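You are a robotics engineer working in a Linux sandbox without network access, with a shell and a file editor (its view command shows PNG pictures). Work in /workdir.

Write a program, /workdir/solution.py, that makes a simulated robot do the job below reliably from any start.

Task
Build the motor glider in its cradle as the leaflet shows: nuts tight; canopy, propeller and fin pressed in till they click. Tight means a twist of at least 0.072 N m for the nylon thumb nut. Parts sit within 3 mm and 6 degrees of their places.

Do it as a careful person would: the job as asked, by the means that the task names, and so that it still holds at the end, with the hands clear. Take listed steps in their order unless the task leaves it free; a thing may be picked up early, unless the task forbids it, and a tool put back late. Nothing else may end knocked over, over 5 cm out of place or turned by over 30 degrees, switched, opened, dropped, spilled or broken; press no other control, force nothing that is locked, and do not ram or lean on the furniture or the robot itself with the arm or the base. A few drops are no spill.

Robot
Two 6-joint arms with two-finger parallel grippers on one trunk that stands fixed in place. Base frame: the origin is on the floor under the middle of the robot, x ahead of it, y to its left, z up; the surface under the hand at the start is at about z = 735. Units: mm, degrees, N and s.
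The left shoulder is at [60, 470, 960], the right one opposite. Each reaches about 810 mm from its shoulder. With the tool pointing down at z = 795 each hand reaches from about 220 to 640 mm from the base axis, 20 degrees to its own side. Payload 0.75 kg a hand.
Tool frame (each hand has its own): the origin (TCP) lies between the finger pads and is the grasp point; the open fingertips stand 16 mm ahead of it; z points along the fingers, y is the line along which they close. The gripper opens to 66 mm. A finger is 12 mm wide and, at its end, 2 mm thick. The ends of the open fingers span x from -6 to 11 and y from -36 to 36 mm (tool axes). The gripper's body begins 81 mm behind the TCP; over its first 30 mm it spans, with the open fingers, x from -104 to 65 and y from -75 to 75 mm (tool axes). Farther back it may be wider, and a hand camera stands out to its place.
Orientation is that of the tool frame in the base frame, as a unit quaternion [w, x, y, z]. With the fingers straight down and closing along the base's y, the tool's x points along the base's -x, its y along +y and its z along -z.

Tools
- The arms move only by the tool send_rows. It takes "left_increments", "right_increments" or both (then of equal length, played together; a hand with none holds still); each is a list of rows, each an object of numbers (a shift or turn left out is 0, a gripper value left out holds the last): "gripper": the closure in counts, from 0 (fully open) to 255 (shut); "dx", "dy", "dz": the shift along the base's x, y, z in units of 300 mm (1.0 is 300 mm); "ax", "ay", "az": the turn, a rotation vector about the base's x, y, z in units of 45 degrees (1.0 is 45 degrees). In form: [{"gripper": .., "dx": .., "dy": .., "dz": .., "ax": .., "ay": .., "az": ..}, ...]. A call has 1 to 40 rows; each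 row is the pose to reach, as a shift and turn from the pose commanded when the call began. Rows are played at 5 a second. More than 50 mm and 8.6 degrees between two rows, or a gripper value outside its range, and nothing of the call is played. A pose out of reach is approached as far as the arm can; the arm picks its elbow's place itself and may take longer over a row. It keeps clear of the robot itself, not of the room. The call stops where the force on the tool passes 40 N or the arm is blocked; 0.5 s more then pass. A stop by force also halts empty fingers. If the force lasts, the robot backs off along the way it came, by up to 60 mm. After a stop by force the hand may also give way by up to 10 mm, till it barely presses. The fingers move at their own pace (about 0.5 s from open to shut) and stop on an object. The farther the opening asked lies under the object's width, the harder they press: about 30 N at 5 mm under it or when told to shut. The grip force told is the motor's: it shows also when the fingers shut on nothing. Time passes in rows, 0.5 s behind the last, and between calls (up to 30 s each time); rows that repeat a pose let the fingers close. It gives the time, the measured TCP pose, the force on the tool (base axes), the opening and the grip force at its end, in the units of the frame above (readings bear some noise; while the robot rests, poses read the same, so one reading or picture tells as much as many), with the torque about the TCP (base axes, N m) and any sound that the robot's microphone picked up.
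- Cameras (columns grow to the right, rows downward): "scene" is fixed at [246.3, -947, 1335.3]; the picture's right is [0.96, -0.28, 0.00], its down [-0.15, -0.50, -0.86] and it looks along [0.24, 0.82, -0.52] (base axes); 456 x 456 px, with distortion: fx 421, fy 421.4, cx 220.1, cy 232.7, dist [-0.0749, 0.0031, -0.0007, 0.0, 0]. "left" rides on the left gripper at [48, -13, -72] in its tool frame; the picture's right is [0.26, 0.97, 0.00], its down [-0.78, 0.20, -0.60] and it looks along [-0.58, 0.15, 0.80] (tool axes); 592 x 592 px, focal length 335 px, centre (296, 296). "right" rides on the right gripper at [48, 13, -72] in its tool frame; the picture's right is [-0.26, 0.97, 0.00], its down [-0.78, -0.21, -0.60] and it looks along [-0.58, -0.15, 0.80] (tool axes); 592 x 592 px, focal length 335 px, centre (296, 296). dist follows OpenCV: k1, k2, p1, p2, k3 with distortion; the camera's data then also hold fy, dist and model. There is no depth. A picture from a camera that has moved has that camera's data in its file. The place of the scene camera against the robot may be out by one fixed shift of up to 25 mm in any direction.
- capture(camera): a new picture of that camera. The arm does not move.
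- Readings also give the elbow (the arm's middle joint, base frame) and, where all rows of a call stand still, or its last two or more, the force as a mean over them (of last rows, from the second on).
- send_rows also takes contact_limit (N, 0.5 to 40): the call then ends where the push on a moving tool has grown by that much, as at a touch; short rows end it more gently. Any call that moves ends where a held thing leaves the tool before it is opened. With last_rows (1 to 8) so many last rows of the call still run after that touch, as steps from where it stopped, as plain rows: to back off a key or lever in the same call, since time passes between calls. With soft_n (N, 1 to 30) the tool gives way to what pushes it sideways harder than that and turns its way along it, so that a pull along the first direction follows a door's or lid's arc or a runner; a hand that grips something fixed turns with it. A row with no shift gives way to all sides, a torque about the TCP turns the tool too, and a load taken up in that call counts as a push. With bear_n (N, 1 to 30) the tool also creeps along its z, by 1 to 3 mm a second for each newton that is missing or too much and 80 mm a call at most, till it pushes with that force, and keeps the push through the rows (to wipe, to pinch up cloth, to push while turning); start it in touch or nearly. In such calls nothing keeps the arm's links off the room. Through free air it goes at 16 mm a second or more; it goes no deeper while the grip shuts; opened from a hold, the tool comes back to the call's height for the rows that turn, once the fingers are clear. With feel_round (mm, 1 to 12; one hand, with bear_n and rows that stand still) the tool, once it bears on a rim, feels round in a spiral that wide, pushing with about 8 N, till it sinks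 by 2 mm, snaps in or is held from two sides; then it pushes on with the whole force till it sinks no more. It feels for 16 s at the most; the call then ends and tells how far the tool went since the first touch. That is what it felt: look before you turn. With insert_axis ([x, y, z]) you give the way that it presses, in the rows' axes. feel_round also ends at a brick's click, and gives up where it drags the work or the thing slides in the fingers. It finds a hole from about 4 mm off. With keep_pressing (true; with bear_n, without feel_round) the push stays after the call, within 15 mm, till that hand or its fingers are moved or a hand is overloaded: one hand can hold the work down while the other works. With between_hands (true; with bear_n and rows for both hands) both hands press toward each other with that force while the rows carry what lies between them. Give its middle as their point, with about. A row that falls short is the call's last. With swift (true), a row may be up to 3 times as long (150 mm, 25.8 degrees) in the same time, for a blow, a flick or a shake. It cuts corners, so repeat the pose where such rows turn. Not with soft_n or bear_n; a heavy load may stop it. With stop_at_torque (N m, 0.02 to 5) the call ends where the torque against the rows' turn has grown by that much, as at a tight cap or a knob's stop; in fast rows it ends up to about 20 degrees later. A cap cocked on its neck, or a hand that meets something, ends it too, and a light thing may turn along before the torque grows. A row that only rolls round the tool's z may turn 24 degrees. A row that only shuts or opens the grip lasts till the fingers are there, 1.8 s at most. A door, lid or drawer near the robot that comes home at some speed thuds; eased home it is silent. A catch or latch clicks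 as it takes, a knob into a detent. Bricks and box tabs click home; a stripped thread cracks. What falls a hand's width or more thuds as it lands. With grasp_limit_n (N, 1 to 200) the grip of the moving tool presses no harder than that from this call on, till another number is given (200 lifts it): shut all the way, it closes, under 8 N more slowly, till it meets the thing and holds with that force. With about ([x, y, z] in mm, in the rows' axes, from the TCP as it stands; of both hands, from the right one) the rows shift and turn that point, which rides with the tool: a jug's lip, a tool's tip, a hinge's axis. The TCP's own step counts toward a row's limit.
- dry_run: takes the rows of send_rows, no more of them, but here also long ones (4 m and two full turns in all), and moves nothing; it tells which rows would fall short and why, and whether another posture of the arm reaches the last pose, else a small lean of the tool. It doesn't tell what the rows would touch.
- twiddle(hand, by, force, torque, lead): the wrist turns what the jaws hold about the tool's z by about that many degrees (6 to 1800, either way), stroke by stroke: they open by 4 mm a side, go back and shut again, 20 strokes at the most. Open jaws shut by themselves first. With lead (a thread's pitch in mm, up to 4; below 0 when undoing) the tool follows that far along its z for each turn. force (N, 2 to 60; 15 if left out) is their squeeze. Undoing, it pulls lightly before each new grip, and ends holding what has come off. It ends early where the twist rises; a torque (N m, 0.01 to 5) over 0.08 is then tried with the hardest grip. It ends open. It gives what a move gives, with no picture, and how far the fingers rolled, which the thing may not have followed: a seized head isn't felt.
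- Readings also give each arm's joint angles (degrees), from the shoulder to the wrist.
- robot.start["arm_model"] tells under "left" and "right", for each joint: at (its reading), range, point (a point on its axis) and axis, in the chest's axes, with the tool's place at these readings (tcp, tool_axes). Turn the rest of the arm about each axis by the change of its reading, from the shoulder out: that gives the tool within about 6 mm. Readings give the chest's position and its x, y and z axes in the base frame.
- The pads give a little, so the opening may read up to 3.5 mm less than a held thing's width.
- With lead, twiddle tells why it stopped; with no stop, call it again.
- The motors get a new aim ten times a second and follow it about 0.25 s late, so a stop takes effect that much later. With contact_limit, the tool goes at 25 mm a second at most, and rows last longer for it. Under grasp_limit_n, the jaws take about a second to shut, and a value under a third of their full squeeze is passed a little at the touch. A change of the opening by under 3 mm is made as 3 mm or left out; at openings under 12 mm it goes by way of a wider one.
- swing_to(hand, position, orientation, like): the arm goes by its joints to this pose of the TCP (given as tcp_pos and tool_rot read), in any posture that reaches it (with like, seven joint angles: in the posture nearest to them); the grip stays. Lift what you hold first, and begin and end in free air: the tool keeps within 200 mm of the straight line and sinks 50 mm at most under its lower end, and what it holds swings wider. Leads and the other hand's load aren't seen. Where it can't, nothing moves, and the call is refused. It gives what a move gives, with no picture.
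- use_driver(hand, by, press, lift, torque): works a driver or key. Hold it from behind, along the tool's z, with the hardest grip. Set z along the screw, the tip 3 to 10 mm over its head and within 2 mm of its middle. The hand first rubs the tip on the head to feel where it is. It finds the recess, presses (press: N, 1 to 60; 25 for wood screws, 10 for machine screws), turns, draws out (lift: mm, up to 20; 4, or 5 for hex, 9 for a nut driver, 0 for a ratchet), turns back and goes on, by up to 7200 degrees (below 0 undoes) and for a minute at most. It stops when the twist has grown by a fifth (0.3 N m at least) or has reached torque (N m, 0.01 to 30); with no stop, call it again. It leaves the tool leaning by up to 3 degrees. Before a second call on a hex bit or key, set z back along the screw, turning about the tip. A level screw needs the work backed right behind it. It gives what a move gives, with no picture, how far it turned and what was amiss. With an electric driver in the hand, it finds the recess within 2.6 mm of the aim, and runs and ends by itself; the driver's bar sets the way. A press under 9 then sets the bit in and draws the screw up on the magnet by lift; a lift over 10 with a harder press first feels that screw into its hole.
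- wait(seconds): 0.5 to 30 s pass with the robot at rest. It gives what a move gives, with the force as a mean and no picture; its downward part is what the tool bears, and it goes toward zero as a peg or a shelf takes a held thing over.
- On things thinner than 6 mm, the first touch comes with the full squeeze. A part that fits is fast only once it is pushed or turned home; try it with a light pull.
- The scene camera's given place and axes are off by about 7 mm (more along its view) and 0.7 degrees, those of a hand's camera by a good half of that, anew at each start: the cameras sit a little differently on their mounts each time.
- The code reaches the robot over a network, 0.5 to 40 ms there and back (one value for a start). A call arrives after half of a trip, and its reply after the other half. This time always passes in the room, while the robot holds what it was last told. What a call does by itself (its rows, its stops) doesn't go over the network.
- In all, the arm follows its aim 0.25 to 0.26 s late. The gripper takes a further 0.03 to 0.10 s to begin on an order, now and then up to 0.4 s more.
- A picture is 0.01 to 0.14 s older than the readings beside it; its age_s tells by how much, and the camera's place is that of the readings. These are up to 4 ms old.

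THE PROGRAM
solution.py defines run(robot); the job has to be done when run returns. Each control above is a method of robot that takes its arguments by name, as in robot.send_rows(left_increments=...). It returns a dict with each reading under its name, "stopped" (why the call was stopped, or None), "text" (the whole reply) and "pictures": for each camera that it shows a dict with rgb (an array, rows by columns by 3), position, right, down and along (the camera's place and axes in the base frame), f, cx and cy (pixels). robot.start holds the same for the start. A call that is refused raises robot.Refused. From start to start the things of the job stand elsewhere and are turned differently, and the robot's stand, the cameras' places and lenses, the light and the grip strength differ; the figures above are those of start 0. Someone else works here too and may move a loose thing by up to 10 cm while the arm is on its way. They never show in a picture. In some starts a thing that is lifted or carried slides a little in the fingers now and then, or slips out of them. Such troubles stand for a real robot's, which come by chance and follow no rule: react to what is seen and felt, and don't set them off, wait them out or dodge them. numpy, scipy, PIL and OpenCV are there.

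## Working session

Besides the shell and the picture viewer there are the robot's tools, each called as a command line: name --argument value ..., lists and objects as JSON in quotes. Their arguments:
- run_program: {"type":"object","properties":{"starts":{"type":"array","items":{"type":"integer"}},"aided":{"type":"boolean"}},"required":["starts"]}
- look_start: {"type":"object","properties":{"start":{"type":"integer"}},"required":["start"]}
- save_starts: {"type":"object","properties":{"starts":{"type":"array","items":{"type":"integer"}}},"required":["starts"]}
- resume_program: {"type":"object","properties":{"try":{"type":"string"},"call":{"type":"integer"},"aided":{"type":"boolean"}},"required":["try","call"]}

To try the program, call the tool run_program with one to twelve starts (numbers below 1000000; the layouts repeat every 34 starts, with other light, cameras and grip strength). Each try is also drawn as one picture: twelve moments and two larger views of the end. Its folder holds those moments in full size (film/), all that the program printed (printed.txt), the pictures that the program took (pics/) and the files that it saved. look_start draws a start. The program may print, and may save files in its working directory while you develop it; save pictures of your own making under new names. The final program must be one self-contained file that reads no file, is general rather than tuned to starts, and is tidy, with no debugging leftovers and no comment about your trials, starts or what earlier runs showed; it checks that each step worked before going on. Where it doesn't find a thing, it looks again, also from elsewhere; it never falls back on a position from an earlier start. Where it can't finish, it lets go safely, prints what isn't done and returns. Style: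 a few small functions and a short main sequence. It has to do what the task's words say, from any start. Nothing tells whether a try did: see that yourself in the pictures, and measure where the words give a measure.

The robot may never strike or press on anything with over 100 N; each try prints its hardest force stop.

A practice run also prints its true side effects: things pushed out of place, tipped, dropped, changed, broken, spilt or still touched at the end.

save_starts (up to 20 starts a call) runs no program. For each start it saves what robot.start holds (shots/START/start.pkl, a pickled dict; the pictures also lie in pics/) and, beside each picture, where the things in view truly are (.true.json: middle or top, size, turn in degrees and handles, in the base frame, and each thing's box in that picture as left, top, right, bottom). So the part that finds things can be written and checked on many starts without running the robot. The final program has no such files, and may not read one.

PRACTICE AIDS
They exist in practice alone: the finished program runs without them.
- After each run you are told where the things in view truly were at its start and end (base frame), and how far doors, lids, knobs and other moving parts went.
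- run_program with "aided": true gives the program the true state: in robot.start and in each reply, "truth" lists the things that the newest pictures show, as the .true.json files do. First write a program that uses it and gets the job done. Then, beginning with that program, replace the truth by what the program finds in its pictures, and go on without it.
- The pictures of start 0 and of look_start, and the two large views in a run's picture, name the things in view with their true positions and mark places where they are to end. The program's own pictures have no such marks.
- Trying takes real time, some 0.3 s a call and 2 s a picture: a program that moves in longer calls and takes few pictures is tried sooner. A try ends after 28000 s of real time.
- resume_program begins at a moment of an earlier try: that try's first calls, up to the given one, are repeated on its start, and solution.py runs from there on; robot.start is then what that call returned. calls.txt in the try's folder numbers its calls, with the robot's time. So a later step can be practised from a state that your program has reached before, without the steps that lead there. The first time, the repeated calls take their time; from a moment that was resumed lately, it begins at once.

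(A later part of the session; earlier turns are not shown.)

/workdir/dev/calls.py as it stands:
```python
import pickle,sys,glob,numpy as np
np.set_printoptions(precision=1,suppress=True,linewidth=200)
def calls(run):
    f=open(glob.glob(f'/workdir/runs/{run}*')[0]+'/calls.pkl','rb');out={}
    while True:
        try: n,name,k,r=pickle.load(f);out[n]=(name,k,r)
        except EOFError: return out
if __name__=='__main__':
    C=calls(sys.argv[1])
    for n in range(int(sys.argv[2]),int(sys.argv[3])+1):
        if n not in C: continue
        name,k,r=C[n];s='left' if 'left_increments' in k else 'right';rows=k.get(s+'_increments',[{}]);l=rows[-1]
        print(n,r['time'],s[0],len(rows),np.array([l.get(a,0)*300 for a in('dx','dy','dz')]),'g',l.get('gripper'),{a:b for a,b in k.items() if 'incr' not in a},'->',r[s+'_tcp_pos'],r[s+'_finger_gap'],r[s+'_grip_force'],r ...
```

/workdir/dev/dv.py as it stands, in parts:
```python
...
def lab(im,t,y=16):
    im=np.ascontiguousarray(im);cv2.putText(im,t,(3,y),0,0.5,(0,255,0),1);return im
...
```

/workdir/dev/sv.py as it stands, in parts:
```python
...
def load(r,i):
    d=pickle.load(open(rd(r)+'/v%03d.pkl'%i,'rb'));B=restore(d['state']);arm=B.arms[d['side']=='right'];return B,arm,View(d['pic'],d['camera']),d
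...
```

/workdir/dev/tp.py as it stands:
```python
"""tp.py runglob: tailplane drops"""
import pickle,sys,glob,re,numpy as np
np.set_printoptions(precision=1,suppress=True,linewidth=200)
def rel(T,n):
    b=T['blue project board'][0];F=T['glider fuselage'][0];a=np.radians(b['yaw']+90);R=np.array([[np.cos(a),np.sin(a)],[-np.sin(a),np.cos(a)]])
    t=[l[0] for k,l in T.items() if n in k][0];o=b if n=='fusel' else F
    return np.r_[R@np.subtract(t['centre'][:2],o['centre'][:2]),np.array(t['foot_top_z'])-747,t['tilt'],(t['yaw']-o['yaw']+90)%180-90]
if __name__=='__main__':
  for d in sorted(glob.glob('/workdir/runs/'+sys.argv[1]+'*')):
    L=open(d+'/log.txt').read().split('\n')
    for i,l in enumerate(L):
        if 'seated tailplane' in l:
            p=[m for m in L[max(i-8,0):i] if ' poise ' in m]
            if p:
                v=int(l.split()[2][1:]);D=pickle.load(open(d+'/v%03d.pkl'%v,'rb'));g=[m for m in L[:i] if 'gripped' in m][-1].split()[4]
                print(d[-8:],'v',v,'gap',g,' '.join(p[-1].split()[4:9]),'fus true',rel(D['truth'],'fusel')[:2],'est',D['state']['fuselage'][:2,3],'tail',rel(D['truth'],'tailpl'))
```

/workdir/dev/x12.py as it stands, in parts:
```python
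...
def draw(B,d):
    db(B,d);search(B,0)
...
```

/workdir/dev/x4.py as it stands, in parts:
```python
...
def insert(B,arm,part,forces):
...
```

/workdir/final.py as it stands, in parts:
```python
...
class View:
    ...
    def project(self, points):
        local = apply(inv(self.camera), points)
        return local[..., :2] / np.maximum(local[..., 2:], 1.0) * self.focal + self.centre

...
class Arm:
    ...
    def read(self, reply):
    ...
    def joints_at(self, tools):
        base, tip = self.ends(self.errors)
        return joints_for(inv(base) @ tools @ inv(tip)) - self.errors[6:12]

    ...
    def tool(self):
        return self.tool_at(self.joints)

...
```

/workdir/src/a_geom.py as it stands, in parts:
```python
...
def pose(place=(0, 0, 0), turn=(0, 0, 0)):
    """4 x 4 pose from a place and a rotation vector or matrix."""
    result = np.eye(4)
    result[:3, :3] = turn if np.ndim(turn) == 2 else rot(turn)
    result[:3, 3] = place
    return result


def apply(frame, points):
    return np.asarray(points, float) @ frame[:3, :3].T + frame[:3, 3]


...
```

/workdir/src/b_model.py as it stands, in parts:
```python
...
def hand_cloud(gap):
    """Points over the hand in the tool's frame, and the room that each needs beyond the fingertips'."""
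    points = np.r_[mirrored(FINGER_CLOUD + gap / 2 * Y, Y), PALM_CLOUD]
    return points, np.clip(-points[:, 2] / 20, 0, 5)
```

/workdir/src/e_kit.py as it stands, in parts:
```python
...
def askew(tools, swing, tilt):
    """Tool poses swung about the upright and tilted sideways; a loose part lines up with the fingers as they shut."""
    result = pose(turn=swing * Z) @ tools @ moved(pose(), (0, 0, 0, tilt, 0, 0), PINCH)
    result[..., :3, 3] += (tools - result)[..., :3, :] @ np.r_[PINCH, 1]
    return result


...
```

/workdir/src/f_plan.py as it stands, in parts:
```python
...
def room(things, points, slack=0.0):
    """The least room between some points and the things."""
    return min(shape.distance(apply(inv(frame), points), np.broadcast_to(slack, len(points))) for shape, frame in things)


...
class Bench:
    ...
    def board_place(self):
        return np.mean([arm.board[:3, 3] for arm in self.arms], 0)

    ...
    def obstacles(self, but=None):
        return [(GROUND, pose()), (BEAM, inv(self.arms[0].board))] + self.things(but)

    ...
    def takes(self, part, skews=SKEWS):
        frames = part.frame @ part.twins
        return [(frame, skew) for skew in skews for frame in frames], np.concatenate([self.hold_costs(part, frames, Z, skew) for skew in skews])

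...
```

```bash
cd /workdir; for s in 176 180 184 177 181 185 178 182 186 179 183 187; do echo "== $s k=$((s%4))"; W=110 dev/lg 047_start$s 300 | grep -E "gripped|open|limit| T[012] |poised|STOPPED|!!|load" | cut -d' ' -f3- | sed 's/stopped in //;s/the held thing.*/LEFT/' | awk '/^load/{printf "load %s%s; ",$3,$4;next}{printf "%s; ",$0}' | cut -c1-560; echo; done
```

```text
== 176 k=0
gripped 34.60 31.40 59.30 [ 1. -0.4 0. ] [-0.9 -1.9 3.1]; load [(316,316)]; load [(215,316),; load [(311,315)]; open 42 42.40 0.00; open 48 48.60 0.00; open 52 51.50 0.00; open 55 54.60 0.00; open 56.50 57.50 0.00; STOPPED the tailplane has slipped out; 

== 180 k=0
gripped 36.40 22.20 59.30 [ 1.1 -0.2 -0.1] [-0.9 0.2 0.7]; load [(316,317)]; load [(234,317),; load [(293,317)]; open 42 42.40 0.10; open 48 46.30 0.20; open 52 52.20 0.10; open 55 55.30 0.10; open 56.50 55.30 0.00; STOPPED the tailplane has slipped out; 

== 184 k=0
gripped 34.50 31.00 59.30 [3.1 0.3 0.7] [0.8 0. 0.4]; load [(302,304)]; load [(226,305),; load [(295,304)]; open 42 42.90 0.00; open 48 48.90 0.10; open 52 51.90 0.00; open 55 54.90 0.10; open 56.50 54.90 0.00; STOPPED the tailplane has slipped out; 

== 177 k=1
gripped 34.60 30.70 59.30 [2.4 0.8 0.5] [-0.5 0.4 1.9]; load [(304,305)]; load [(229,305),; load [(290,305)]; limit 20 36.20 21.60; limit 12 38.80 14.40; limit 7 41.80 9.40; limit 4 45.20 6.10; load [(300,327)]; T0 45.20 6.10 [ -0. -173. 70. 78. 1. 0.]; poised True 45.00 6.20; CHECKPOINT poised 57; T1 64.00 [ 1. -172. 64. 69. 0. 0.]; T2 [-0.2 0.4 0.3] [ 1. -172. 64. 69. 0. 0.]; 

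== 181 k=1
gripped 34.60 30.70 59.30 [ 0.1 1.2 -0.9] [-1.4 -0.9 1.2]; load [(272,309)]; load [(233,309),; STOPPED the tailplane sits badly in the fingers; 

== 185 k=1
gripped 34.70 29.60 59.30 [-0.6 -1.1 -1.5] [-1.9 -0.3 1.3]; load [(314,314)]; load [(224,312),; load [(301,312)]; limit 20 36.50 20.80; limit 12 39.10 14.70; limit 7 42.10 9.00; limit 4 45.00 4.20; load [(314,332)]; T0 45.00 4.20 [ -1. -173.1 73. 80. 1. 0. ]; poised True 45.50 5.30; CHECKPOINT poised 54; T1 64.10 [ 1. -171.1 64. 69. 0. 0. ]; T2 [0. 0.6 0.3] [ 1. -171.1 64. 69. 0. 0. ]; 

== 178 k=2
!! row 14 (left hand): LEFT; !! row 14 (left hand): LEFT; gripped 50.40 3.60 59.30 [ 1. -1. -0.2] [-1.1 -0.6 0.3]; load [(345,345)]; load [(244,340),; load [(319,340)]; load [(320,340)]; T0 47.50 4.30 [ -1. -172.1 74. 79. 0. 0. ]; poised True 47.50 4.10; CHECKPOINT poised 85; T1 61.40 [ -0. -171.1 64. 69. 0. 0. ]; T2 [-0. 0.4 0.4] [ -0. -171.1 64. 69. 0. 0. ]; 

== 182 k=2
gripped 48.70 5.10 59.30 [ 2.7 0.6 -0.8] [-0.7 -1.1 1.6]; load [(323,330)]; load [(241,335),; load [(308,335)]; load [(310,336)]; T0 46.30 5.40 [ 1. -172.1 75. 81. 0. 1. ]; poised True 46.30 5.20; CHECKPOINT poised 51; T1 62.90 [ 1. -172.1 64. 69. 0. 0. ]; T2 [-0.1 0.5 0.3] [ 1. -172.1 64. 69. 0. 0. ]; 

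== 186 k=2
gripped 48.90 7.00 59.30 [ 0.4 -0.9 -2.1] [-2. -0.4 0.7]; load [(316,327)]; load [(237,333),; load [(305,333)]; load [(304,333)]; T0 46.20 5.60 [ 2. -171.2 76. 82. 0. 0. ]; poised True 46.20 5.50; CHECKPOINT poised 65; T1 61.60 [ -0. -172.1 64. 69. 0. -1. ]; T2 [-0.1 0.3 0.9] [ -0. -172.1 64. 69. 0. -1. ]; 

== 179 k=3
gripped 50.20 3.30 59.30 [1.2 0.1 0.9] [-1.3 -0.7 1.9]; load [(330,330)]; load [(253,331),; load [(310,330)]; load [(310,330)]; T0 49.80 3.00 [ 0. -171.1 75. 82. 1. 0. ]; poised True 49.80 2.90; CHECKPOINT poised 49; T1 62.70 [ 1. -171.1 64. 69. 0. 0. ]; T2 [-0. 0.4 0.1] [ 1. -171.1 64. 69. 0. 0. ]; 

== 183 k=3
gripped 48.90 3.20 59.30 [ 0.1 -0.3 -0.4] [-2.2 -0.8 1.3]; load [(336,336)]; load [(236,337),; load [(311,336)]; load [(310,336)]; T0 48.90 3.20 [ -0. -172.1 74. 80. 0. 0. ]; poised True 48.90 3.70; CHECKPOINT poised 51; T1 63.00 [ 1. -172.1 64. 69. 0. 1. ]; T2 [-0. 0.1 0.4] [ 1. -172.1 64. 69. 0. 1. ]; 

== 187 k=3
gripped 48.10 1.70 59.30 [ 1.9 -0.9 -1.5] [-0.8 0. 0.2]; load [(338,338)]; load [(238,336),; load [(314,336)]; load [(316,336)]; T0 47.70 4.20 [ -1.1 -173.2 75. 81. 0. 0. ]; poised True 47.70 4.60; CHECKPOINT poised 56; T1 61.90 [ -0. -172.2 64. 69. 0. 0. ]; T2 [-0. 0.2 0.1] [ -0. -172.2 64. 69. 0. 0. ]; 
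```

```bash
cd /workdir; for d in runs/046*; do if grep -q "pop" $d/log.txt; then echo "== $d"; grep -v ' look . ' $d/log.txt | grep -A1 -E "'pop|pop'" | cut -d' ' -f1,3- | grep -v '^--' | cut -c1-110; grep "snap" $d/log.txt | cut -d' ' -f1 | tr '\n' ' '; echo; fi; done
```

```text
== runs/046_start174
377 v117 !!  {'heard': 'pop'}
379 v118 load tailplane [(241, 366), (242, 365)] [-0.17 -0. 0.08 0.12 0.07 0.02]
288 338 380 
== runs/046_start176
376 v105 !!  {'heard': 'pop'}
376 v105 peck 1.43 [-0.41 -0.35 0. ] [-1.8 -1.3 3.6]
379 v106 !!  {'heard': 'pop'}
380 v106 !!  {'heard': 'snap'}
200 290 355 380 
== runs/046_start178
405 v115 !!  {'heard': 'pop'}
405 v115 push 2 -5.42 [-1.55 5.62 0. ] [-3.3 6.6 1.8]
442 v128 !!  {'heard': 'pop'}
442 v128 push 2 -2.78 [2.62 8.52 0. ] [-6.1 11.1 7.2]
267 299 353 406 
== runs/046_start179
265 v78 !!  {'heard': 'pop'}
267 v79 load tailplane [(117, 305), (157, 303)] [-0.08 0.5 -0.32 0.19 0.84 1.34]
343 v100 !!  {'heard': 'pop'}
343 v100 peck -0.16 [-0. -0.52 0. ] [-0.6 -1.6 1.7]
190 227 324 345 
== runs/046_start180
330 v105 !!  {'heard': 'pop'}
332 v106 load tailplane [(275, 380), (274, 380)] [-0.02 -0.02 -0.02 -0.14 0.05 0.04]
386 v121 !!  {'heard': 'pop'}
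386 v121 peck 4.82 [-0.02 -0.41 0. ] [ 0.5 -1.2 3. ]
206 290 333 366 
```

```bash
cd /workdir; for s in 171 176 178 179 180 181; do echo "== $s"; W=120 dev/lg 046_start$s 3000 | awk '/PLAN wing/{f=1} /done8|PLAN nut|TROUBLE/{if(f)exit} f' | grep -E "PLAN|gripped|peck|push|!!|seated|offset|tamp" | cut -d' ' -f3- | awk '{printf "%s; ",$0}' | cut -c1-900; echo; done
```

```text
== 171
PLAN wing right 4 True 0.00 0.24 [16.17 41.32 80.71]; gripped 30.60 4.30 32 [ 1.69 -1.24 0.42] [ 0.1 -0.4 1.9]; offset 51.62 [3.38 2.5 0. ] [-6.15 0.06 -0.27]; offset 24.70 [ 0.4 -0.37 0. ] [-0.16 -0.43 -0.09]; peck 4.48 [0.24 0.44 0. ] [0.4 0.5 1.3]; peck 3.16 [-1.29 -1.49 0. ] [-2.1 -1.6 2.7]; peck 4.25 [ 0.09 -1.6 0. ] [-1.6 -1.4 2.2]; offset 17.40 [-0.06 0.88 0. ] [ 3.25 -0.49 -0.21]; peck 4.48 [0.9 0.26 0. ] [0.6 0.1 0.6]; peck 3.07 [-0.23 0.89 0. ] [-0.7 -0.8 1.7]; peck 3.42 [-0.4 -0.12 0. ] [0.2 0.3 0.9]; offset 53.83 [1.98 4.47 0. ] [ 2.8 0.02 -0.13]; offset 28.09 [ 0.36 -1.25 0. ] [ 0.26 -0.35 0.14]; peck -0.28 [ 0.62 -0.52 0. ] [-0.2 0.1 0.7]; offset 13.55 [ 0.23 -0.57 0. ] [ 2.52 0.17 -0.48]; push 2 -4.25 [ 0.14 -4.85 0. ] [-2.8 -2.9 3.7]; seated wing (125, 154) (136, 163) [ 0.08 -0.96 0.22 -0.13 -0.54 0.4 ]; 

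== 176
PLAN wing right 4 True 0.00 0.46 [15.84 27.89 80. ]; gripped 30.40 4.50 32 [-0.84 -1.03 -0.59] [-1. -1.1 1.7]; offset 57.48 [2.89 3.95 0. ] [-0.58 -1.36 0.25]; offset 26.27 [0.52 0.34 0. ] [-0.38 0.1 -0.14]; peck 2.70 [ 0.83 -1.62 0. ] [-1.3 -1.8 3.2]; offset 17.08 [ 0.81 -2.97 0. ] [ 0.05 -0.02 -0.29]; !!  {'heard': 'pop'}; peck 1.43 [-0.41 -0.35 0. ] [-1.8 -1.3 3.6]; offset 15.39 [-0.16 3.28 0. ] [ 0.04 -3.44 -0.19]; push 2 -4.49 [-1.56 -2.53 0. ] [-2.3 -1.7 3. ]; !!  {'heard': 'pop'}; !!  {'heard': 'snap'}; seated wing (0, 137) (37, 138) [ 0.65 0.79 21.45 -3.91 -0.55 -1.66]; seated wing (17, 318) (28, 336) [ 0.05 0.24 0.12 0.39 -1.13 -0.31]; seated wing (12, 153) (19, 170) [ 0. -0.03 -0.02 -0.09 0.03 -0.04]; 

== 178
PLAN wing left 5 True 0.00 0.09 [15.52 29.35 79.19]; gripped 30.40 6.50 32 [-1.85 -0.02 0.37] [-0.7 1.3 2.6]; offset 51.48 [ 2.19 -0.08 0. ] [ 2.82 0.52 -0.15]; offset 27.50 [ 0.16 -0.14 0. ] [-0.17 -0.07 0.07]; peck -2.56 [-1.83 0.54 0. ] [0. 1.6 0. ]; offset 10.52 [-0.71 0.71 0. ] [0.01 0.86 0.16]; push 2 -1.22 [0.08 0.92 0. ] [ 1.5 -1.6 1.8]; seated wing (179, 220) (181, 221) [0.62 0.72 0.12 0.4 0.81 0.04]; 

== 179
PLAN wing right 8 True 10.00 10.42 [15.64 27.05 81.76]; gripped 30.40 4.50 32 [-0.45 -0.56 -0.71] [-2.8 -3.3 1.4]; offset 57.04 [2.34 3.84 0. ] [-4.71 -0.93 0.03]; offset 26.88 [-0.46 0.66 0. ] [-1.71 -0.21 -0.04]; !!  {'heard': 'pop'}; peck -0.16 [-0. -0.52 0. ] [-0.6 -1.6 1.7]; offset 15.28 [ 0.22 -0.56 0. ] [ 4.12 -0.07 -0.61]; !!  {'heard': 'snap'}; push 2 -0.39 [-0.31 -0.63 0. ] [-1.9 -0.7 2.8]; seated wing (103, 136) (110, 140) [-0.09 0.49 -0.04 0.52 -0.26 -1.22]; 

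== 180
PLAN wing right 6 True 5.00 5.08 [14.89 28.18 78.94]; gripped 30.70 4.70 32 [ 0.62 -1.22 -0.7 ] [0. 1.2 1.2]; offset 57.14 [3.01 3.37 0. ] [-2.68 -0.57 0.76]; offset 25.15 [ 0.23 -0.51 0. ] [ 0.06 -0.03 0.05]; peck 3.01 [-0.07 0.59 0. ] [ 0.3 -0.2 0.9]; !!  {'heard': 'pop'}; peck 4.82 [-0.02 -0.41 0. ] [ 0.5 -1.2 3. ]; peck 2.26 [0.37 0.04 0. ] [0.5 0.2 1.2]; offset 14.53 [ 0.48 -0.11 0. ] [ 0.97 -0.55 -0.01]; push 2 -2.37 [-1.47 -2.31 0. ] [-0.8 0.3 2.1]; seated wing (108, 147) (114, 149) [-0.31 -0.66 0.23 -0.2 0.12 -0.74]; 

== 181
PLAN wing right 8 True 10.00 10.34 [15.18 27.64 80.99]; gripped 30.70 4.20 32 [-1.41 -1.67 -1.3 ] [-0.2 -0.8 3. ]; offset 58.87 [1.62 2.91 0. ] [-1.41 -0.84 0.29]; offset 28.21 [-0.3 -0.1 0. ] [0.06 0.18 0.18]; peck -0.65 [-0.3 -0.36 0. ] [0.3 0.4 1.1]; offset 12.71 [-0.23 -0.68 0. ] [ 1.1 0.12 -0.07]; push 2 -0.59 [-0.33 -1.24 0. ] [0.3 0.1 4.2]; seated wing (138, 169) (139, 172) [ 0.14 -0.87 -0.11 0.24 -0.05 -0.75]; 
```

```bash
cd /workdir/dev; cat > t2.py <<'EOF'
from sv import *
from tp import rel
import sys
r=sys.argv[1];old={}
for i in range(int(sys.argv[2]),int(sys.argv[3])+1):
    B,arm,v,d=load(r,i);T=d['truth'];s=''
    for n in sys.argv[4:]:
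        t=[l[0] for k,l in T.items() if n in k][0]
        s+=' %s %s %s t%d y%d'%(n[:3],np.int_(t['centre']).tolist(),np.int_(t['foot_top_z']).tolist(),t['tilt'],t['yaw']) if old.get(n)!=t else '';old[n]=t
    print(i,d['n'],s)
EOF
python t2.py 046_start179 97 103 fusel canopy prop fin tailpl; python t2.py 046_start180 118 124 fusel canopy prop fin tailpl;  python t2.py 046_start176 102 109 fusel canopy prop fin tailpl; python sv.py 046_start179 s500 100:n 101:n 102:n
```

```text
97 332  fus [442, -24, 815] [783, 847] t0 y-87 can [435, 102, 825] [812, 837] t0 y-87 pro [430, 190, 803] [789, 817] t90 y-177 fin [452, -199, 842] [800, 884] t0 y-88 tai [452, -196, 813] [811, 816] t0 y-87
98 336 
99 339 
100 342 
101 344  can [435, 102, 824] [812, 837] t0 y-87 fin [452, -200, 842] [800, 884] t0 y-88
102 349  can [435, 102, 825] [812, 837] t0 y-87 fin [451, -200, 842] [800, 884] t0 y-88 tai [451, -196, 813] [811, 816] t0 y-87
103 351 
118 374  fus [424, -21, 815] [783, 847] t0 y-87 can [418, 105, 823] [811, 836] t0 y-87 pro [413, 194, 803] [789, 817] t90 y-177 fin [433, -196, 842] [800, 884] t0 y-87 tai [433, -193, 813] [811, 816] t0 y-87
119 378 
120 381 
121 384 
122 388  fus [424, -22, 815] [783, 847] t0 y-88 can [419, 104, 823] [811, 836] t0 y-88 pro [415, 193, 803] [789, 817] t90 y-178 fin [431, -197, 842] [800, 884] t0 y-88 tai [431, -193, 813] [811, 816] t0 y-88
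123 393  can [421, 104, 823] [811, 836] t0 y-88 pro [415, 192, 803] [789, 817] t90 y-178 fin [431, -197, 842] [800, 884] t0 y-87 tai [432, -194, 813] [811, 816] t0 y-88
124 395 
102 367  fus [400, -66, 815] [783, 847] t0 y-89 can [399, 60, 823] [811, 836] t0 y-90 pro [398, 148, 803] [790, 816] t90 y-179 fin [403, -242, 842] [800, 884] t0 y-90 tai [403, -238, 813] [811, 816] t0 y-89
103 370 
104 373 
105 375  fus [401, -66, 812] [780, 845] t0 y-89 can [399, 61, 821] [808, 833] t0 y-90 pro [398, 148, 800] [787, 813] t90 y-179 fin [403, -241, 840] [798, 882] t0 y-90 tai [403, -238, 812] [809, 815] t0 y-89
106 377  fus [401, -65, 814] [776, 851] t5 y-90 can [402, 62, 821] [807, 836] t5 y-91 pro [399, 150, 798] [780, 816] t91 y-180 fin [405, -240, 844] [801, 887] t5 y-90 tai [402, -236, 812] [803, 822] t5 y-90
107 382  fus [399, -64, 815] [783, 847] t0 y-90 can [399, 62, 825] [812, 837] t0 y-91 pro [398, 150, 803] [790, 816] t90 y-180 fin [400, -240, 842] [800, 884] t0 y-90 tai [400, -236, 813] [811, 816] t0 y-90
108 384 
109 386 
```

View /workdir/pics/m.png

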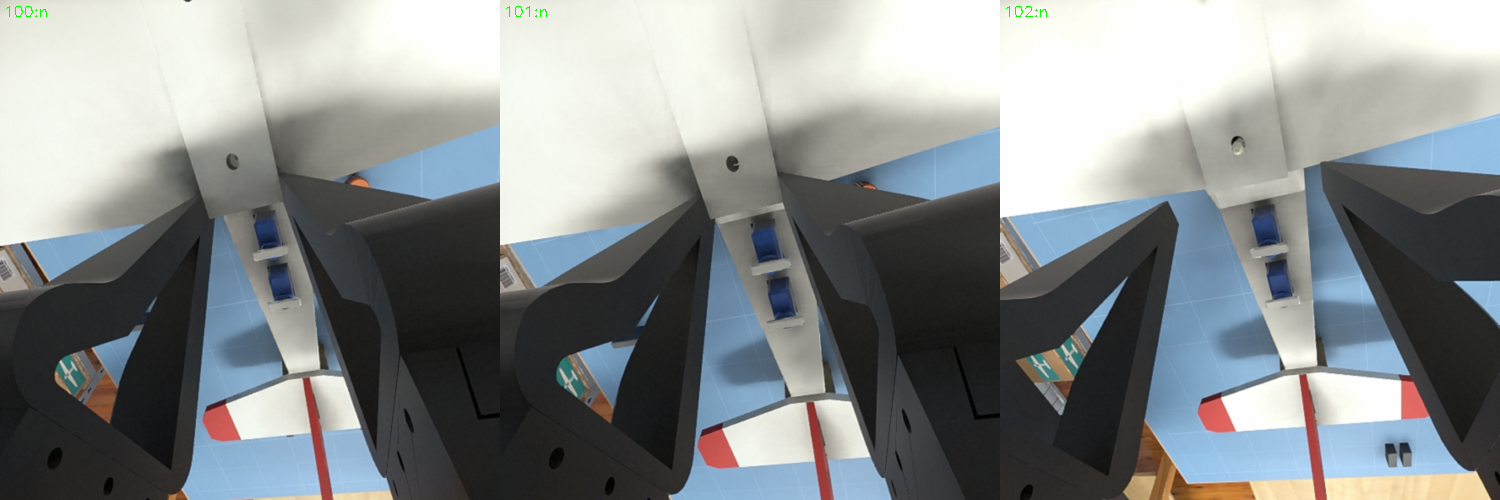

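```bash
cd /workdir/dev; python - <<'EOF'
import pickle,glob
for d in sorted(glob.glob('/workdir/runs/046*')):
    V=sorted(glob.glob(d+'/v*.pkl'));a=pickle.load(open(V[8],'rb'))['truth'];b=pickle.load(open(V[-1],'rb'))['truth']
    print(d[-3:],[(n[-8:],a.get(n,[{}])[0].get('tilt'),b[n][0]['tilt'],b[n][0]['centre'][2]) for n in b if 'batt' in n or 'rece' in n])
EOF
cd ..; for s in 178 171; do echo "== $s"; W=120 dev/lg 046_start$s 3000 | awk '/done8/{f=1} f' | grep -E "PLAN|gripped|peck|push|!!|seated|offset|tamp|twist|TROUB" | cut -d' ' -f3- | sed 's/stopped in //; s/the held thing.*/LEFT/; s/: the torque.*measured one/ TORQUE/;s/ 0\. *\]/]/' | awk '/^seated/{printf "seated %s %s %s; ",$7,$8,$9;next}{printf "%s; ",$0}' | cut -c1-2600; echo; done
```

```text
171 [(' battery', 0, 0, 811.0), ('receiver', 0, 0, 811.0)]
172 [(' battery', 0, 0, 811.0), ('receiver', 0, 0, 811.0)]
173 [(' battery', 0, 180, 757.0), ('receiver', 0, 180, 757.0)]
174 [(' battery', 0, 0, 811.0), ('receiver', 0, 0, 811.0)]
175 [(' battery', 26, 0, 811.0), ('receiver', 0, 0, 811.0)]
176 [(' battery', 0, 0, 811.0), ('receiver', 0, 0, 811.0)]
177 [(' battery', 0, 0, 811.0), ('receiver', 0, 0, 811.0)]
178 [(' battery', 0, 0, 811.0), ('receiver', 90, 0, 811.0)]
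179 [(' battery', 90, 0, 811.0), ('receiver', 0, 0, 811.0)]
180 [(' battery', 23, 0, 811.0), ('receiver', 0, 0, 811.0)]
181 [(' battery', 0, 0, 811.0), ('receiver', 0, 0, 811.0)]
182 [(' battery', 0, 12, 783.0), ('receiver', 0, 84, 826.0)]
== 178
PLAN nut left 54 True 0.01 0.46 [14.57 51.57 89.27]; gripped 14.60 26.70 15.50 [ 0.59 -0.02 -0.33] [ 0.4 -0.3 2.9]; offset 38.76 [ 6.35 -2.51] [-0.26 -0.29 -0.14]; offset 13.45 [-1.06 0.98] [ 0.24 -0.07 -0.17]; peck 7.27 [1.01 1.87] [-4.4 3.9 10.3]; peck -1.47 [-1.71 2.56] [-2.3 3.3 2. ]; offset -4.41 [-2.6 6.85] [ 0.1 -2.17 1.74]; !!  {'heard': 'pop'}; push 2 -5.42 [-1.55 5.62] [-3.3 6.6 1.8]; !!  {'heard': 'snap'}; seated [-0.89 0.67 7.24; seated [-0.76 -0.55 -0.45; seated [-0.04 0.03 -0.02; TROUBLE install the nut is not seen in its seat; PLAN nut left 54 True 0.10 0.56 [14.04 49.64 88.8 ]; gripped 14.00 26.30 15.50 [ 0.86 -0.28 -0.74] [-0.8 0.5 1. ]; offset 34.77 [-2.23 -3.36] [ 0.07 2.05 -0.05]; offset 14.17 [ 0.1 -0.] [-0.18 -0.13 -0.36]; peck 7.02 [0.5 0.96] [-0.9 3. 11.9]; peck -0.02 [-0.6 7.77] [-2.8 5.7 3.3]; offset 1.43 [-2.98 8.37] [ 1.57 -2.53 0.12]; !!  {'heard': 'pop'}; push 2 -2.78 [2.62 8.52] [-6.1 11.1 7.2]; seated [-0.4 9.06 2.03; TROUBLE install the nut does not sit right; PLAN nut left 52 True 4.54 2.63 [16.57 49.13 87.6 ]; gripped 15.00 26.00 15.50 [ 0.94 -0.8 -1.23] [0.2 0.7 0.9]; offset 34.54 [ 3.49 -1.85] [ 1.53 2.41 -0.26]; offset 14.17 [0.37 0.11] [-0.11 -0.43 0.03]; peck 7.07 [1.26 1.87] [-1.7 4. 11.2]; peck -3.02 [-5.11 2.48] [-2.4 2.5 1. ]; offset -2.84 [-7.81 3.08] [0.65 0.2 0.21]; push 2 -2.97 [-4.4 2.25] [-4.8 5.1 3.6]; seated [-5.85 3.27 0.68; seated [-5. 2.73 1.18; seated [-2.95 0.49 1.95; TROUBLE install the nut is not seen in its seat; PLAN nut left 55 True 0.11 1.53 [14.89 48.88 89.74]; gripped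 14.20 26.20 15.50 [-0.5 2.05 -2.29] [-0.6 2.4 1.3]; offset 39.81 [ 0.53 -0.97] [-0.27 0.96 -0.02]; offset 13.67 [ 0.16 -0.12] [-0.04 0.31 -0.15]; peck 6.82 [-0.72 2.67] [-2.8 3.6 10.4]; peck 7.32 [0.81 2.16] [-3. 4.5 10.9]; peck 7.19 [-0. 1.29] [-3.4 4.3 12.6]; offset 7.40 [-3.25 1.57] [ 0.79 -3.51 -0.11]; peck 7.26 [1.26 2.59] [-3.5 5.1 11.5]; peck 7.09 [0.84 2.57] [-3.6 7.3 12.8]; peck -0.18 [-2.36 1.03] [-3.4 6.4 5.3]; offset -0.18 [0.48 0.95] [0.12 2.41 0.28]; push 2 -0.21 [2.01 0.96] [-2.1 4. 12.2]; seated [ 0.15 0.94; seated [-0.04 0.96 3.54; twist  19.89 0.03 14.30 13.60; twist  19.63 0.00 14.20 13.40; twist  19.68 0.11 14.20 13.40; !! row 8 (left hand): the torque grew by the amount asked; the commanded pose is now the measured on; twist row 8 (left hand): the torque grew by the amount asked; the commanded pose is now the measured; seated [ 0.16 0.34; !! row 8 (left hand): the torque grew by the amount asked; the commanded pose is now the measured on; twist row 8 (left hand): the torque grew by the amount asked; the co

== 171
PLAN nut right 64 True 25.00 24.98 [15.52 55.16 89.28]; gripped 13.90 32.60 15.50 [ 0.33 -0.26 -1.25] [-1.9 -0.5]; offset 45.47 [ 4.79 -0.24] [-1.68 -1.05 0. ]; offset 13.91 [0.4 0.35] [ 0.68 -1.66 0.4 ]; peck 2.41 [ 0.5 -0.42] [0.7 0.1 0.1]; offset 0.90 [ 0.22 -0.16] [ 0.03 1.18 -0.39]; push 2 -0.96 [ 0.48 -0.01] [-1.1 -1.1 8.5]; seated [-0.68 -0.22 0.15; seated [ 1.13 0.71; twist  19.83 0.03 15.00 33.00; twist  20.01 0.01 14.30 20.30; twist  19.53 0.02 14.30 20.20; twist  20.12 -0.03 14.30 19.60; twist  20.01 0.04 14.60 33.30; twist  20.20 0.04 14.30 19.80; seated [ 1.09 0.53; twist  19.91 0.06 13.90 19.90; !! row 40 (right hand): LEFT; twist  19.17 0.02 10.90 0.50; seated [ 0.29 0.38; twist  19.87 0.05 10.90 0.00; seated [-0.37 0.78 -0.33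; twist  19.23 0.04 14.60 33.20; twist  20.23 0.03 10.50 0.10; TROUBLE install the nut does not get tight; seated [-1.13 -0.17 -0.36; !! row 3 (left hand): the torque grew by the amount asked; the commanded pose is now the measured on; twist row 3 (left hand): the torque grew by the amount asked; the commanded pose is now the measured; seated [ 1.07 0.16; twist  19.64 0.04 14.30 19.60; seated [ 1.05 0.03; seated [1.13 0.37 0.37; !! row 3 (right hand): the torque grew by the amount asked; the commanded pose is now the measured o; twist row 3 (right hand): the torque grew by the amount asked; the commanded pose is now the measure; seated [ 0.69 0.72; twist  19.47 0.09 13.90 20.10; seated [-0.02 0.54 0.06; seated [-0.02 0.5 0.1; !! row 3 (right hand): the torque grew by the amount asked; the commanded pose is now the measured o; twist row 3 (right hand): the torque grew by the amount asked; the commanded pose is now the measure; seated [ 0.01 0.47; twist  19.08 0.08 14.30 19.90; seated [-0.18 0.67 0.05; seated [-0.15 0.62 0.07; !! row 2 (right hand): the torque grew by the amount asked; the commanded pose is now the measured o; twist row 2 (right hand): the torque grew by the amount asked; the commanded pose is now the measure; seated [-0.1 0.6 0.08; !! row 3 (right hand): the torque grew by the amount asked; the commanded pose is now the measured o; twist row 3 (right hand): the torque grew by the amount asked; the commanded pose is now the measure; seated [-0.21 0.64 0.11; PLAN nut right 53 True 5.00 5.26 [15.64 4.81 88.73]; gripped 14.60 33.70 15.50 [ 0.54 0.59 -0.31] [-2.5 0.3 1. ]; offset 41.45 [ 2.11 -0.26] [ 0.93 0.52 -0.14]; offset 13.75 [-0.3 -0.31] [-0.04 -0.25 0.38]; peck 0.18 [-0.11 0.7] [0.1 0.6 0.4]; offset 1.11 [0.29 0.73] [-0.33 -0.33 -0.01]; push 2 0.53 [0.64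 1.15] [-0.1 1.1 8.8]; seated [0.37 0.8 4.56; 
```

```bash
cd /workdir/dev; W=120 ./lg 046_start178 3000 | awk '/done8/{f=1} f' | grep -E "peck|offset" | head -24 | cut -c1-60 | awk '{printf "%s %s %s %s; ",$1,$2,$3,$4}'; echo; python t2.py 046_start178 111 116 fusel wing nut;  python t2.py 046_start178 146 152 fusel wing nut; python calls.py 046_start178 400 405; python sv.py 046_start178 s370 114:220 115:220 116:220 150:220
```

```text
398 v113 offset 38.76; 401 v114 offset 13.45; 402 v114 peck 7.27; 403 v114 peck -1.47; 404 v115 offset -4.41; 435 v126 offset 34.77; 438 v127 offset 14.17; 439 v127 peck 7.02; 440 v127 peck -0.02; 441 v128 offset 1.43; 461 v133 offset 34.54; 464 v134 offset 14.17; 465 v134 peck 7.07; 466 v134 peck -3.02; 467 v135 offset -2.84; 497 v146 offset 39.81; 500 v147 offset 13.67; 501 v147 peck 6.82; 502 v147 peck 7.32; 503 v147 peck 7.19; 504 v148 offset 7.40; 505 v148 peck 7.26; 506 v148 peck 7.09; 507 v148 peck -0.18; 
111 388  fus [439, 75, 815] [783, 847] t0 y-92 win [441, 108, 837] [827, 847] t0 y-92 nut [483, -279, 753] [747, 759] t0 y16
112 395 
113 398 
114 401 
115 404  fus [441, 72, 816] [782, 850] t6 y-92 win [445, 105, 838] [804, 872] t6 y-92
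116 409  fus [438, 72, 815] [783, 847] t0 y-92 win [439, 105, 837] [827, 847] t0 y-93
146 497  fus [438, 72, 815] [783, 847] t0 y-92 win [439, 104, 837] [827, 847] t0 y-92 nut [483, -279, 753] [747, 759] t0 y16
147 500 
148 504  fus [440, 72, 815] [782, 849] t3 y-92 win [443, 104, 838] [815, 860] t3 y-92
149 508  fus [439, 72, 815] [783, 847] t0 y-92 win [441, 104, 837] [827, 847] t0 y-92
150 513  win [440, 104, 837] [827, 847] t0 y-92
151 515 
152 540  win [439, 105, 837] [827, 847] t0 y-92 nut [483, -280, 753] [747, 759] t0 y16
400 799.1 l 12 [ -3.3  -2.  -14.3] g None {} -> [440.9, 139.3, 877.1] 14.6 26.1 [-0.2, 0.6, 0.5]  
402 802.3 l 12 [  1.   -0.9 -13.5] g None {} -> [442.9, 140.3, 870.8] 14.6 26.1 [-4.4, 3.9, 10.3]  
403 804.8 l 10 [-0.5 -1.2  0. ] g None {} -> [440.6, 140.7, 862.3] 14.0 26.0 [-2.3, 3.3, 2.0]  
405 806.5 l 3 [ 2.6 -6.2  2. ] g None {} -> [442.7, 139.0, 861.7] 14.0 26.2 [-3.3, 6.6, 1.8]  pop
```

View /workdir/pics/m.png

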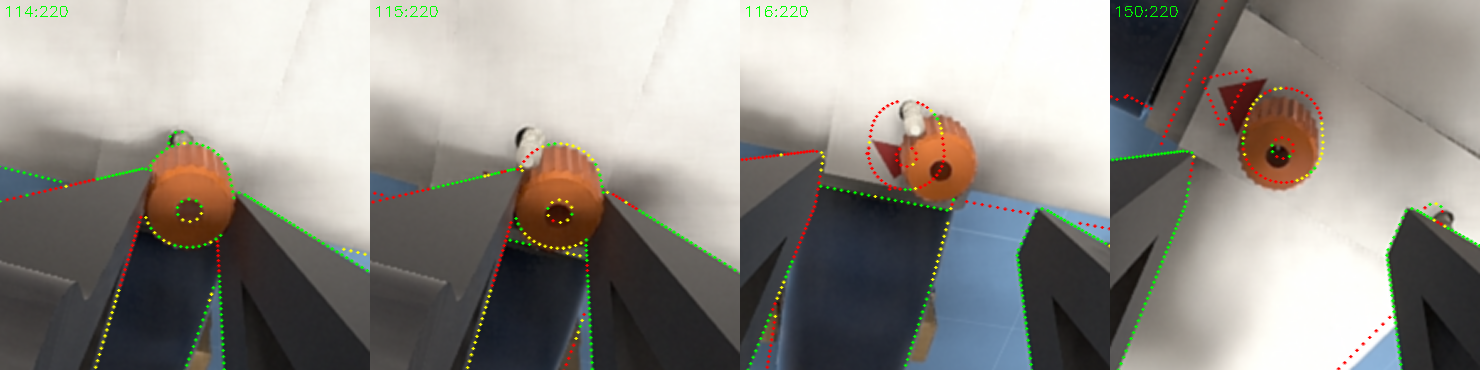

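```bash
cd /workdir/dev; for s in 171 178 179 180 181; do echo -n "$s: "; W=120 ./lg 046_start$s 3000 | awk '/done8/{f=1} f' | grep -B1 -E "offset [34][0-9]" | grep glider | awk '{printf "%s %s%s [%s %s %s %s %s %s]; ",$2,$4,$5,$(NF-5),$(NF-4),$(NF-3),$(NF-2),$(NF-1),$NF}'; echo; done; cat > zg.py <<'EOF'
"""zg.py size run:view:x,y,z(fuselage frame):box[:n] : zoom with the glider as fitted after that view"""
from sv import *
ims=[];size=int(sys.argv[1])
for a in sys.argv[2:]:
    r,i,k,w,*f=a.split(':');r=r if '_' in r else '046_start'+r;B,arm,v,d=load(r,int(i));w=int(w);B.fuselage=load(r,int(i)+1)[0].fuselage
    c=apply(B.fuselage,eval(k));x0,y0=np.clip(v.project(c)-w/2,0,592-w).astype(int)
    ims.append(lab(draw(v,[] if 'n' in f else [(B.glider,B.fuselage)],box=(x0,y0,w,w),size=size,gam=1.5),a))
n=min(len(ims),max(1,1500//size));ims+=[0*ims[0]]*(-len(ims)%n)
cv2.imwrite('/workdir/pics/m.png',np.vstack([np.hstack(ims[i:i+n]) for i in range(0,len(ims),n)]))
EOF
python zg.py 370 178:113:0,50,90:110 178:146:0,50,90:110 180:127:0,50,90:110 178:113:0,50,90:592
```

```text
171: v150 [(210,424), [0.66 5.52 -0.13 -0.01 1.48 -0.24]]; v173 [(288,334)] [-1.46 -0.17 0.06 0. 0.4 ]]; 
178: v113 [(244,282)] [[-0.88 2.39 -0.52 0. -0.17 0.23]]; v126 [(279,281)] [[-0.73 -0.28 -0.04 0. -0.68 -0.13]]; v133 [(246,364)] [[-1.56 -0.03 -0.16 -0.02 -0.51 0.01]]; v146 [(269,323)] [[-0.56 -1.27 0.14 0.01 0.55 0.17]]; v157 [(148,225), [[-0.27 -0.51 0.03 -0.04 0.73 0.06]]; 
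179: v106 [(210,393), [[-1.18 -0.94 0.51 0. -0.22 -0.29]]; v118 [(333,376)] [1.05 -0.36 0.6 -0.01 1.16 0.22]]; 
180: v127 [(231,342)] [0.12 -1.51 -0.1 0.04 -0.01 -0.63]]; 
181: v92 [(226,351), [0.45 -1.81 0.53 0.13 0.07 0.33]]; v102 [(218,326), [0.62 0.87 0.04 -0.04 0.11 0.13]]; 
```

View /workdir/pics/m.png

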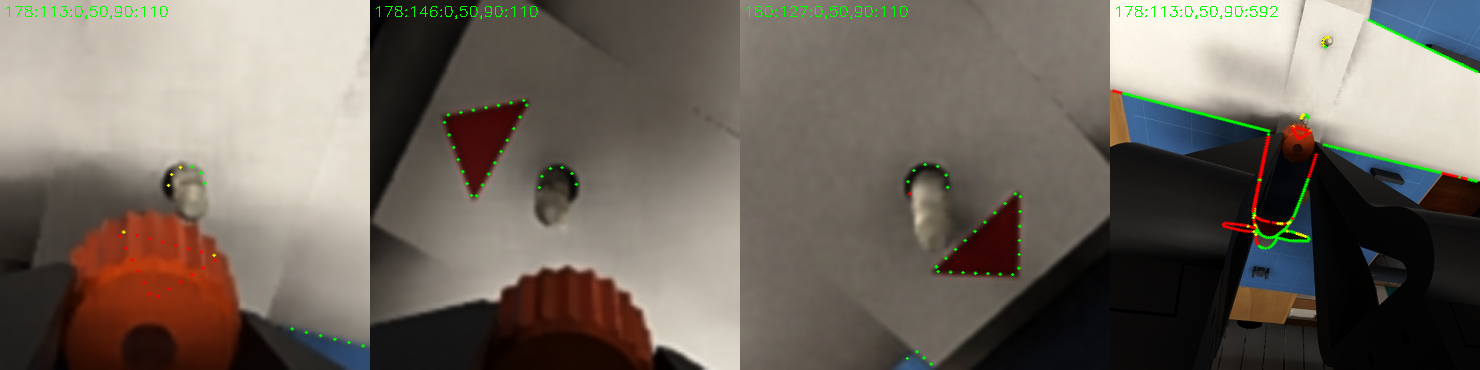

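```bash
cd /workdir; grep -n -i "lean" runs/046_start175/printed.txt | head -3; W=120 dev/lg 046_start175 3000 | grep -E "PLAN batt|!!" | head -8; python - <<'EOF'
import cv2,numpy as np
a=[cv2.resize(cv2.imread(f'/workdir/shots/{k}/pics/000_scene.png'),(700,700),interpolation=cv2.INTER_CUBIC) for k in (5,0)]
cv2.imwrite('/workdir/pics/m.png',np.hstack(a))
EOF
ls shots/5/pics
```

```text
90 v41 PLAN battery left 55 True 54.99 35.00 [ 15. 136. 54.]
91 v41 !! stopped in row 19 (left hand): the arm was blocked; the commanded pose is now the measured one {'the left fore
93 v41 PLAN battery left 55 True 54.99 35.00 [ 15. 136. 54.]
94 v41 !! stopped in row 4 (left hand): the arm was blocked; the commanded pose is now the measured one {'the left forea
96 v41 !!  {'the left forearm leant on something, up to 4 N': ''}
96 v41 PLAN battery left 55 True 54.99 35.00 [ 15. 136. 54.]
97 v41 !! stopped in row 3 (left hand): the arm was blocked; the commanded pose is now the measured one {'the left forea
99 v41 PLAN battery left 55 True 54.99 35.00 [ 15. 136. 54.]
000_left.json
000_left.png
000_left.true.json
000_right.json
000_right.png
000_right.true.json
000_scene.json
000_scene.png
000_scene.true.json
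```

View /workdir/pics/m.png

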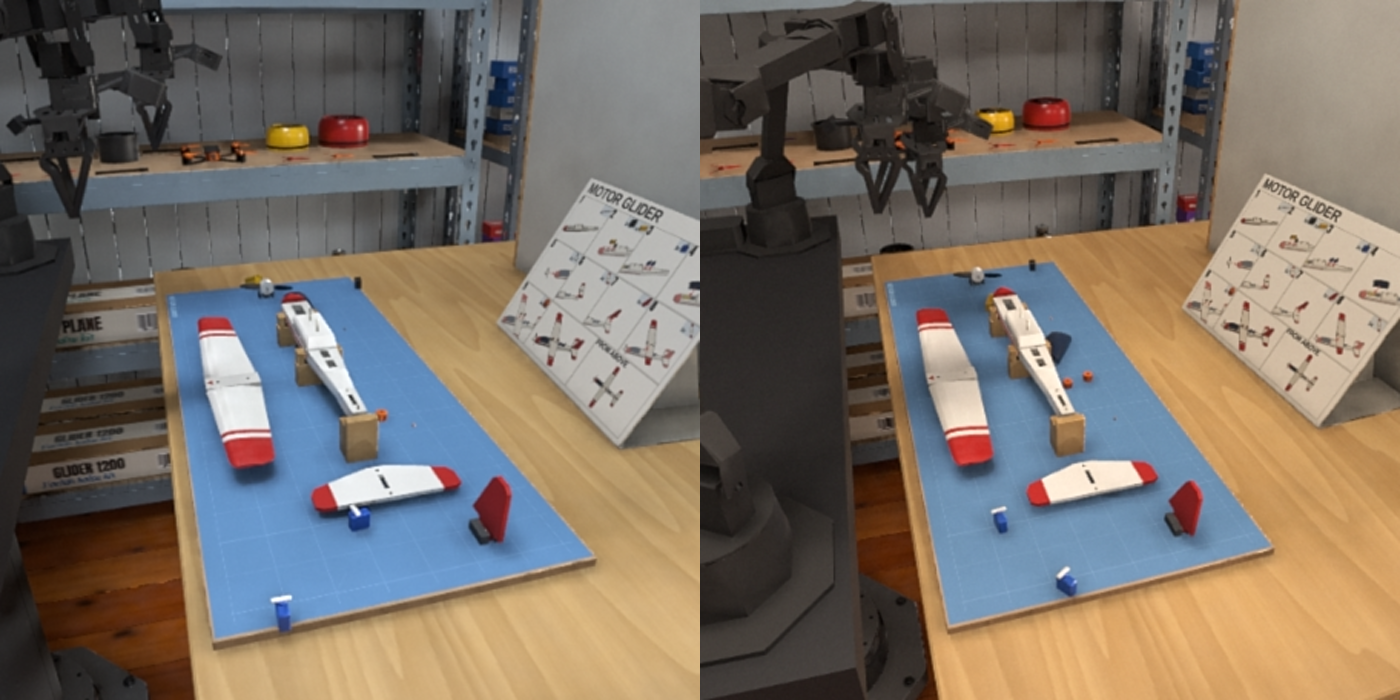

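```bash
cd /workdir/dev; python - <<'EOF'
import json,numpy as np,cv2
np.set_printoptions(precision=0,suppress=True)
for k,b,pts in ((5,(555,-20),{'shelf top edge':[(100,176,949),(240,167,949),(440,155,949)],'table far-left':[(155,272,735),(515,242,735)],'table near edge':[(197,690,735)],'leaflet':[(497,325,735),(622,446,735)],'board':[(213,638,747),(594,560,747),(168,293,747)]}),):
    c=json.load(open(f'/workdir/shots/{k}/pics/000_scene.json'))
    for n,l in pts.items():
        for u,v,z in l:
            p=cv2.undistortPoints(np.array([[[u*456/700,v*456/700]]]),np.array([[c['f'],0,c['cx']],[0,c['fy'],c['cy']],[0,0,1]]),np.array(c['dist'],float))[0,0]
            r=p[0]*np.array(c['right'])+p[1]*np.array(c['down'])+np.array(c['along']);o=np.array(c['position'])
            print(n,o+r*(z-o[2])/r[2]-(*b,747))
EOF
python calls.py 046_start175 91 91; python - <<'EOF'
import sys;sys.path.insert(0,'/workdir/dev')
from sv import *
from calls import calls
r=calls('046_start175')[91][2];B,arm,v,d=load('046_start175',41);arm.read(r);print(arm.tool,apply(arm.tool,(0,0,-200)),arm.joints,r['left_elbow'],B.board_place(),B.board_home)
EOF
```

```text
shelf top edge [-290.  675.  202.]
shelf top edge [ 17. 681. 202.]
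shelf top edge [519. 707. 202.]
table far-left [-197.  631.  -12.]
table far-left [708. 625. -12.]
table near edge [-201. -488.  -12.]
leaflet [409. 150. -12.]
leaflet [ 382. -264.  -12.]
board [-181. -446.    0.]
board [ 208. -453.    0.]
board [-175.  453.    0.]
91 195.3 l 19 [ 209.2  259.6 -146.6] g 0 {} -> [475.4, 503.1, 791.1] 65.9 0.0 [1.4, -0.5, -0.6] stopped in row 19 (left hand): the arm was blocked; the comm 
[[ -0.3   0.9   0.4  74.8]
 [  0.5   0.5  -0.7 505.5]
 [ -0.8  -0.   -0.6  42.7]
 [  0.    0.    0.    1. ]] [ -2.6 649.2 158.2] [ 27.5  35.4 116.6 -77.6  56.3 147.9] [257.2, 572.9, 1170.0] [420.6 -15.8 749.1] [557.  -16.9 748.4]
```

```bash
cd /workdir/dev; cat > t3.py <<'EOF'
from sv import *
B,arm,v,d=load('046_start180',83)
p=[p for p in B.parts[9:] if p.frame is not None and p.frame[1,3]>0] or [B.parts[10]]
p=p[0]
if p.frame is None: p.frame=pose((62.8,34.1,0))
print(p.frame[:3,3],B.fuselage[:3,3],B.board_place())
starts,first=B.takes(p)
print(np.isfinite(first).sum())
t=time.time();res=[]
for s,a,g in zip(*np.unravel_index(np.argsort(first,None)[:np.isfinite(first).sum()],first.shape)):
    frame,skew=starts[s];tool=askew(frame@p.grips[g],*skew);pts,sl=hand_cloud(p.widths[g]+7)
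    if skew[0]==0: res.append((room(B.obstacles(p),apply(tool,pts),sl),room(B.obstacles(p),apply(tool,pts)),first[s,a,g],a,g,skew,tool[:3,2].round(2),tool[:3,1].round(2),B.arms[a].joints_at(tool)[2]))
print(time.time()-t,len(res))
for r in sorted(res,key=lambda r:-r[0])[:12]: print(np.array(r[:3]),*r[3:])
EOF
python t3.py
```

```text
[62.8 34.1  0. ] [13.98 -0.35 -0.6 ] [407.35 -16.87 747.46]
8070
13.412877559661865 1614
[0.52 1.98 5.82] 0 55 (0, 12) [-0.   -0.21 -0.98] [ 0.    0.98 -0.21] 43.214842678256524
[0.52 1.98 5.82] 0 54 (0, 12) [ 0.   -0.21 -0.98] [ 0.    0.98 -0.21] 43.21484267825659
[-1.68 -0.03  7.08] 0 44 (0, 12) [-0.21 -0.41 -0.89] [ 0.98 -0.09 -0.19] 43.42011822643508
[-1.68 -0.03  7.08] 0 65 (0, 12) [-0.21 -0.41 -0.89] [ 0.98 -0.09 -0.19] 43.42011822643508
[-1.68 -0.03  6.64] 0 67 (0, 12) [-0.21 -0.49 -0.85] [ 0.98 -0.1  -0.18] 49.92748410481972
[-1.68 -0.03  6.64] 0 42 (0, 12) [-0.21 -0.49 -0.85] [ 0.98 -0.1  -0.18] 49.92748410481972
[-1.68 -0.03  6.78] 0 45 (0, -12) [-0.21 -0.41 -0.89] [-0.98  0.09  0.19] 45.18729139947396
[-1.68 -0.03  6.78] 0 64 (0, -12) [-0.21 -0.41 -0.89] [-0.98  0.09  0.19] 45.18729139947396
[-2.6  -0.55  6.96] 0 52 (0, -12) [-0.09 -0.21 -0.97] [ 0.02 -0.98  0.21] 38.89048736008502
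[-2.6  -0.55  6.96] 0 57 (0, -12) [-0.09 -0.21 -0.97] [ 0.02 -0.98  0.21] 38.89048736008502
[-2.87  0.74  4.98] 0 52 (0, 12) [ 0.09 -0.21 -0.97] [ 0.02  0.98 -0.21] 50.8791110468379
[-2.87  0.74  4.98] 0 57 (0, 12) [ 0.09 -0.21 -0.97] [ 0.02  0.98 -0.21] 50.8791110468379
```

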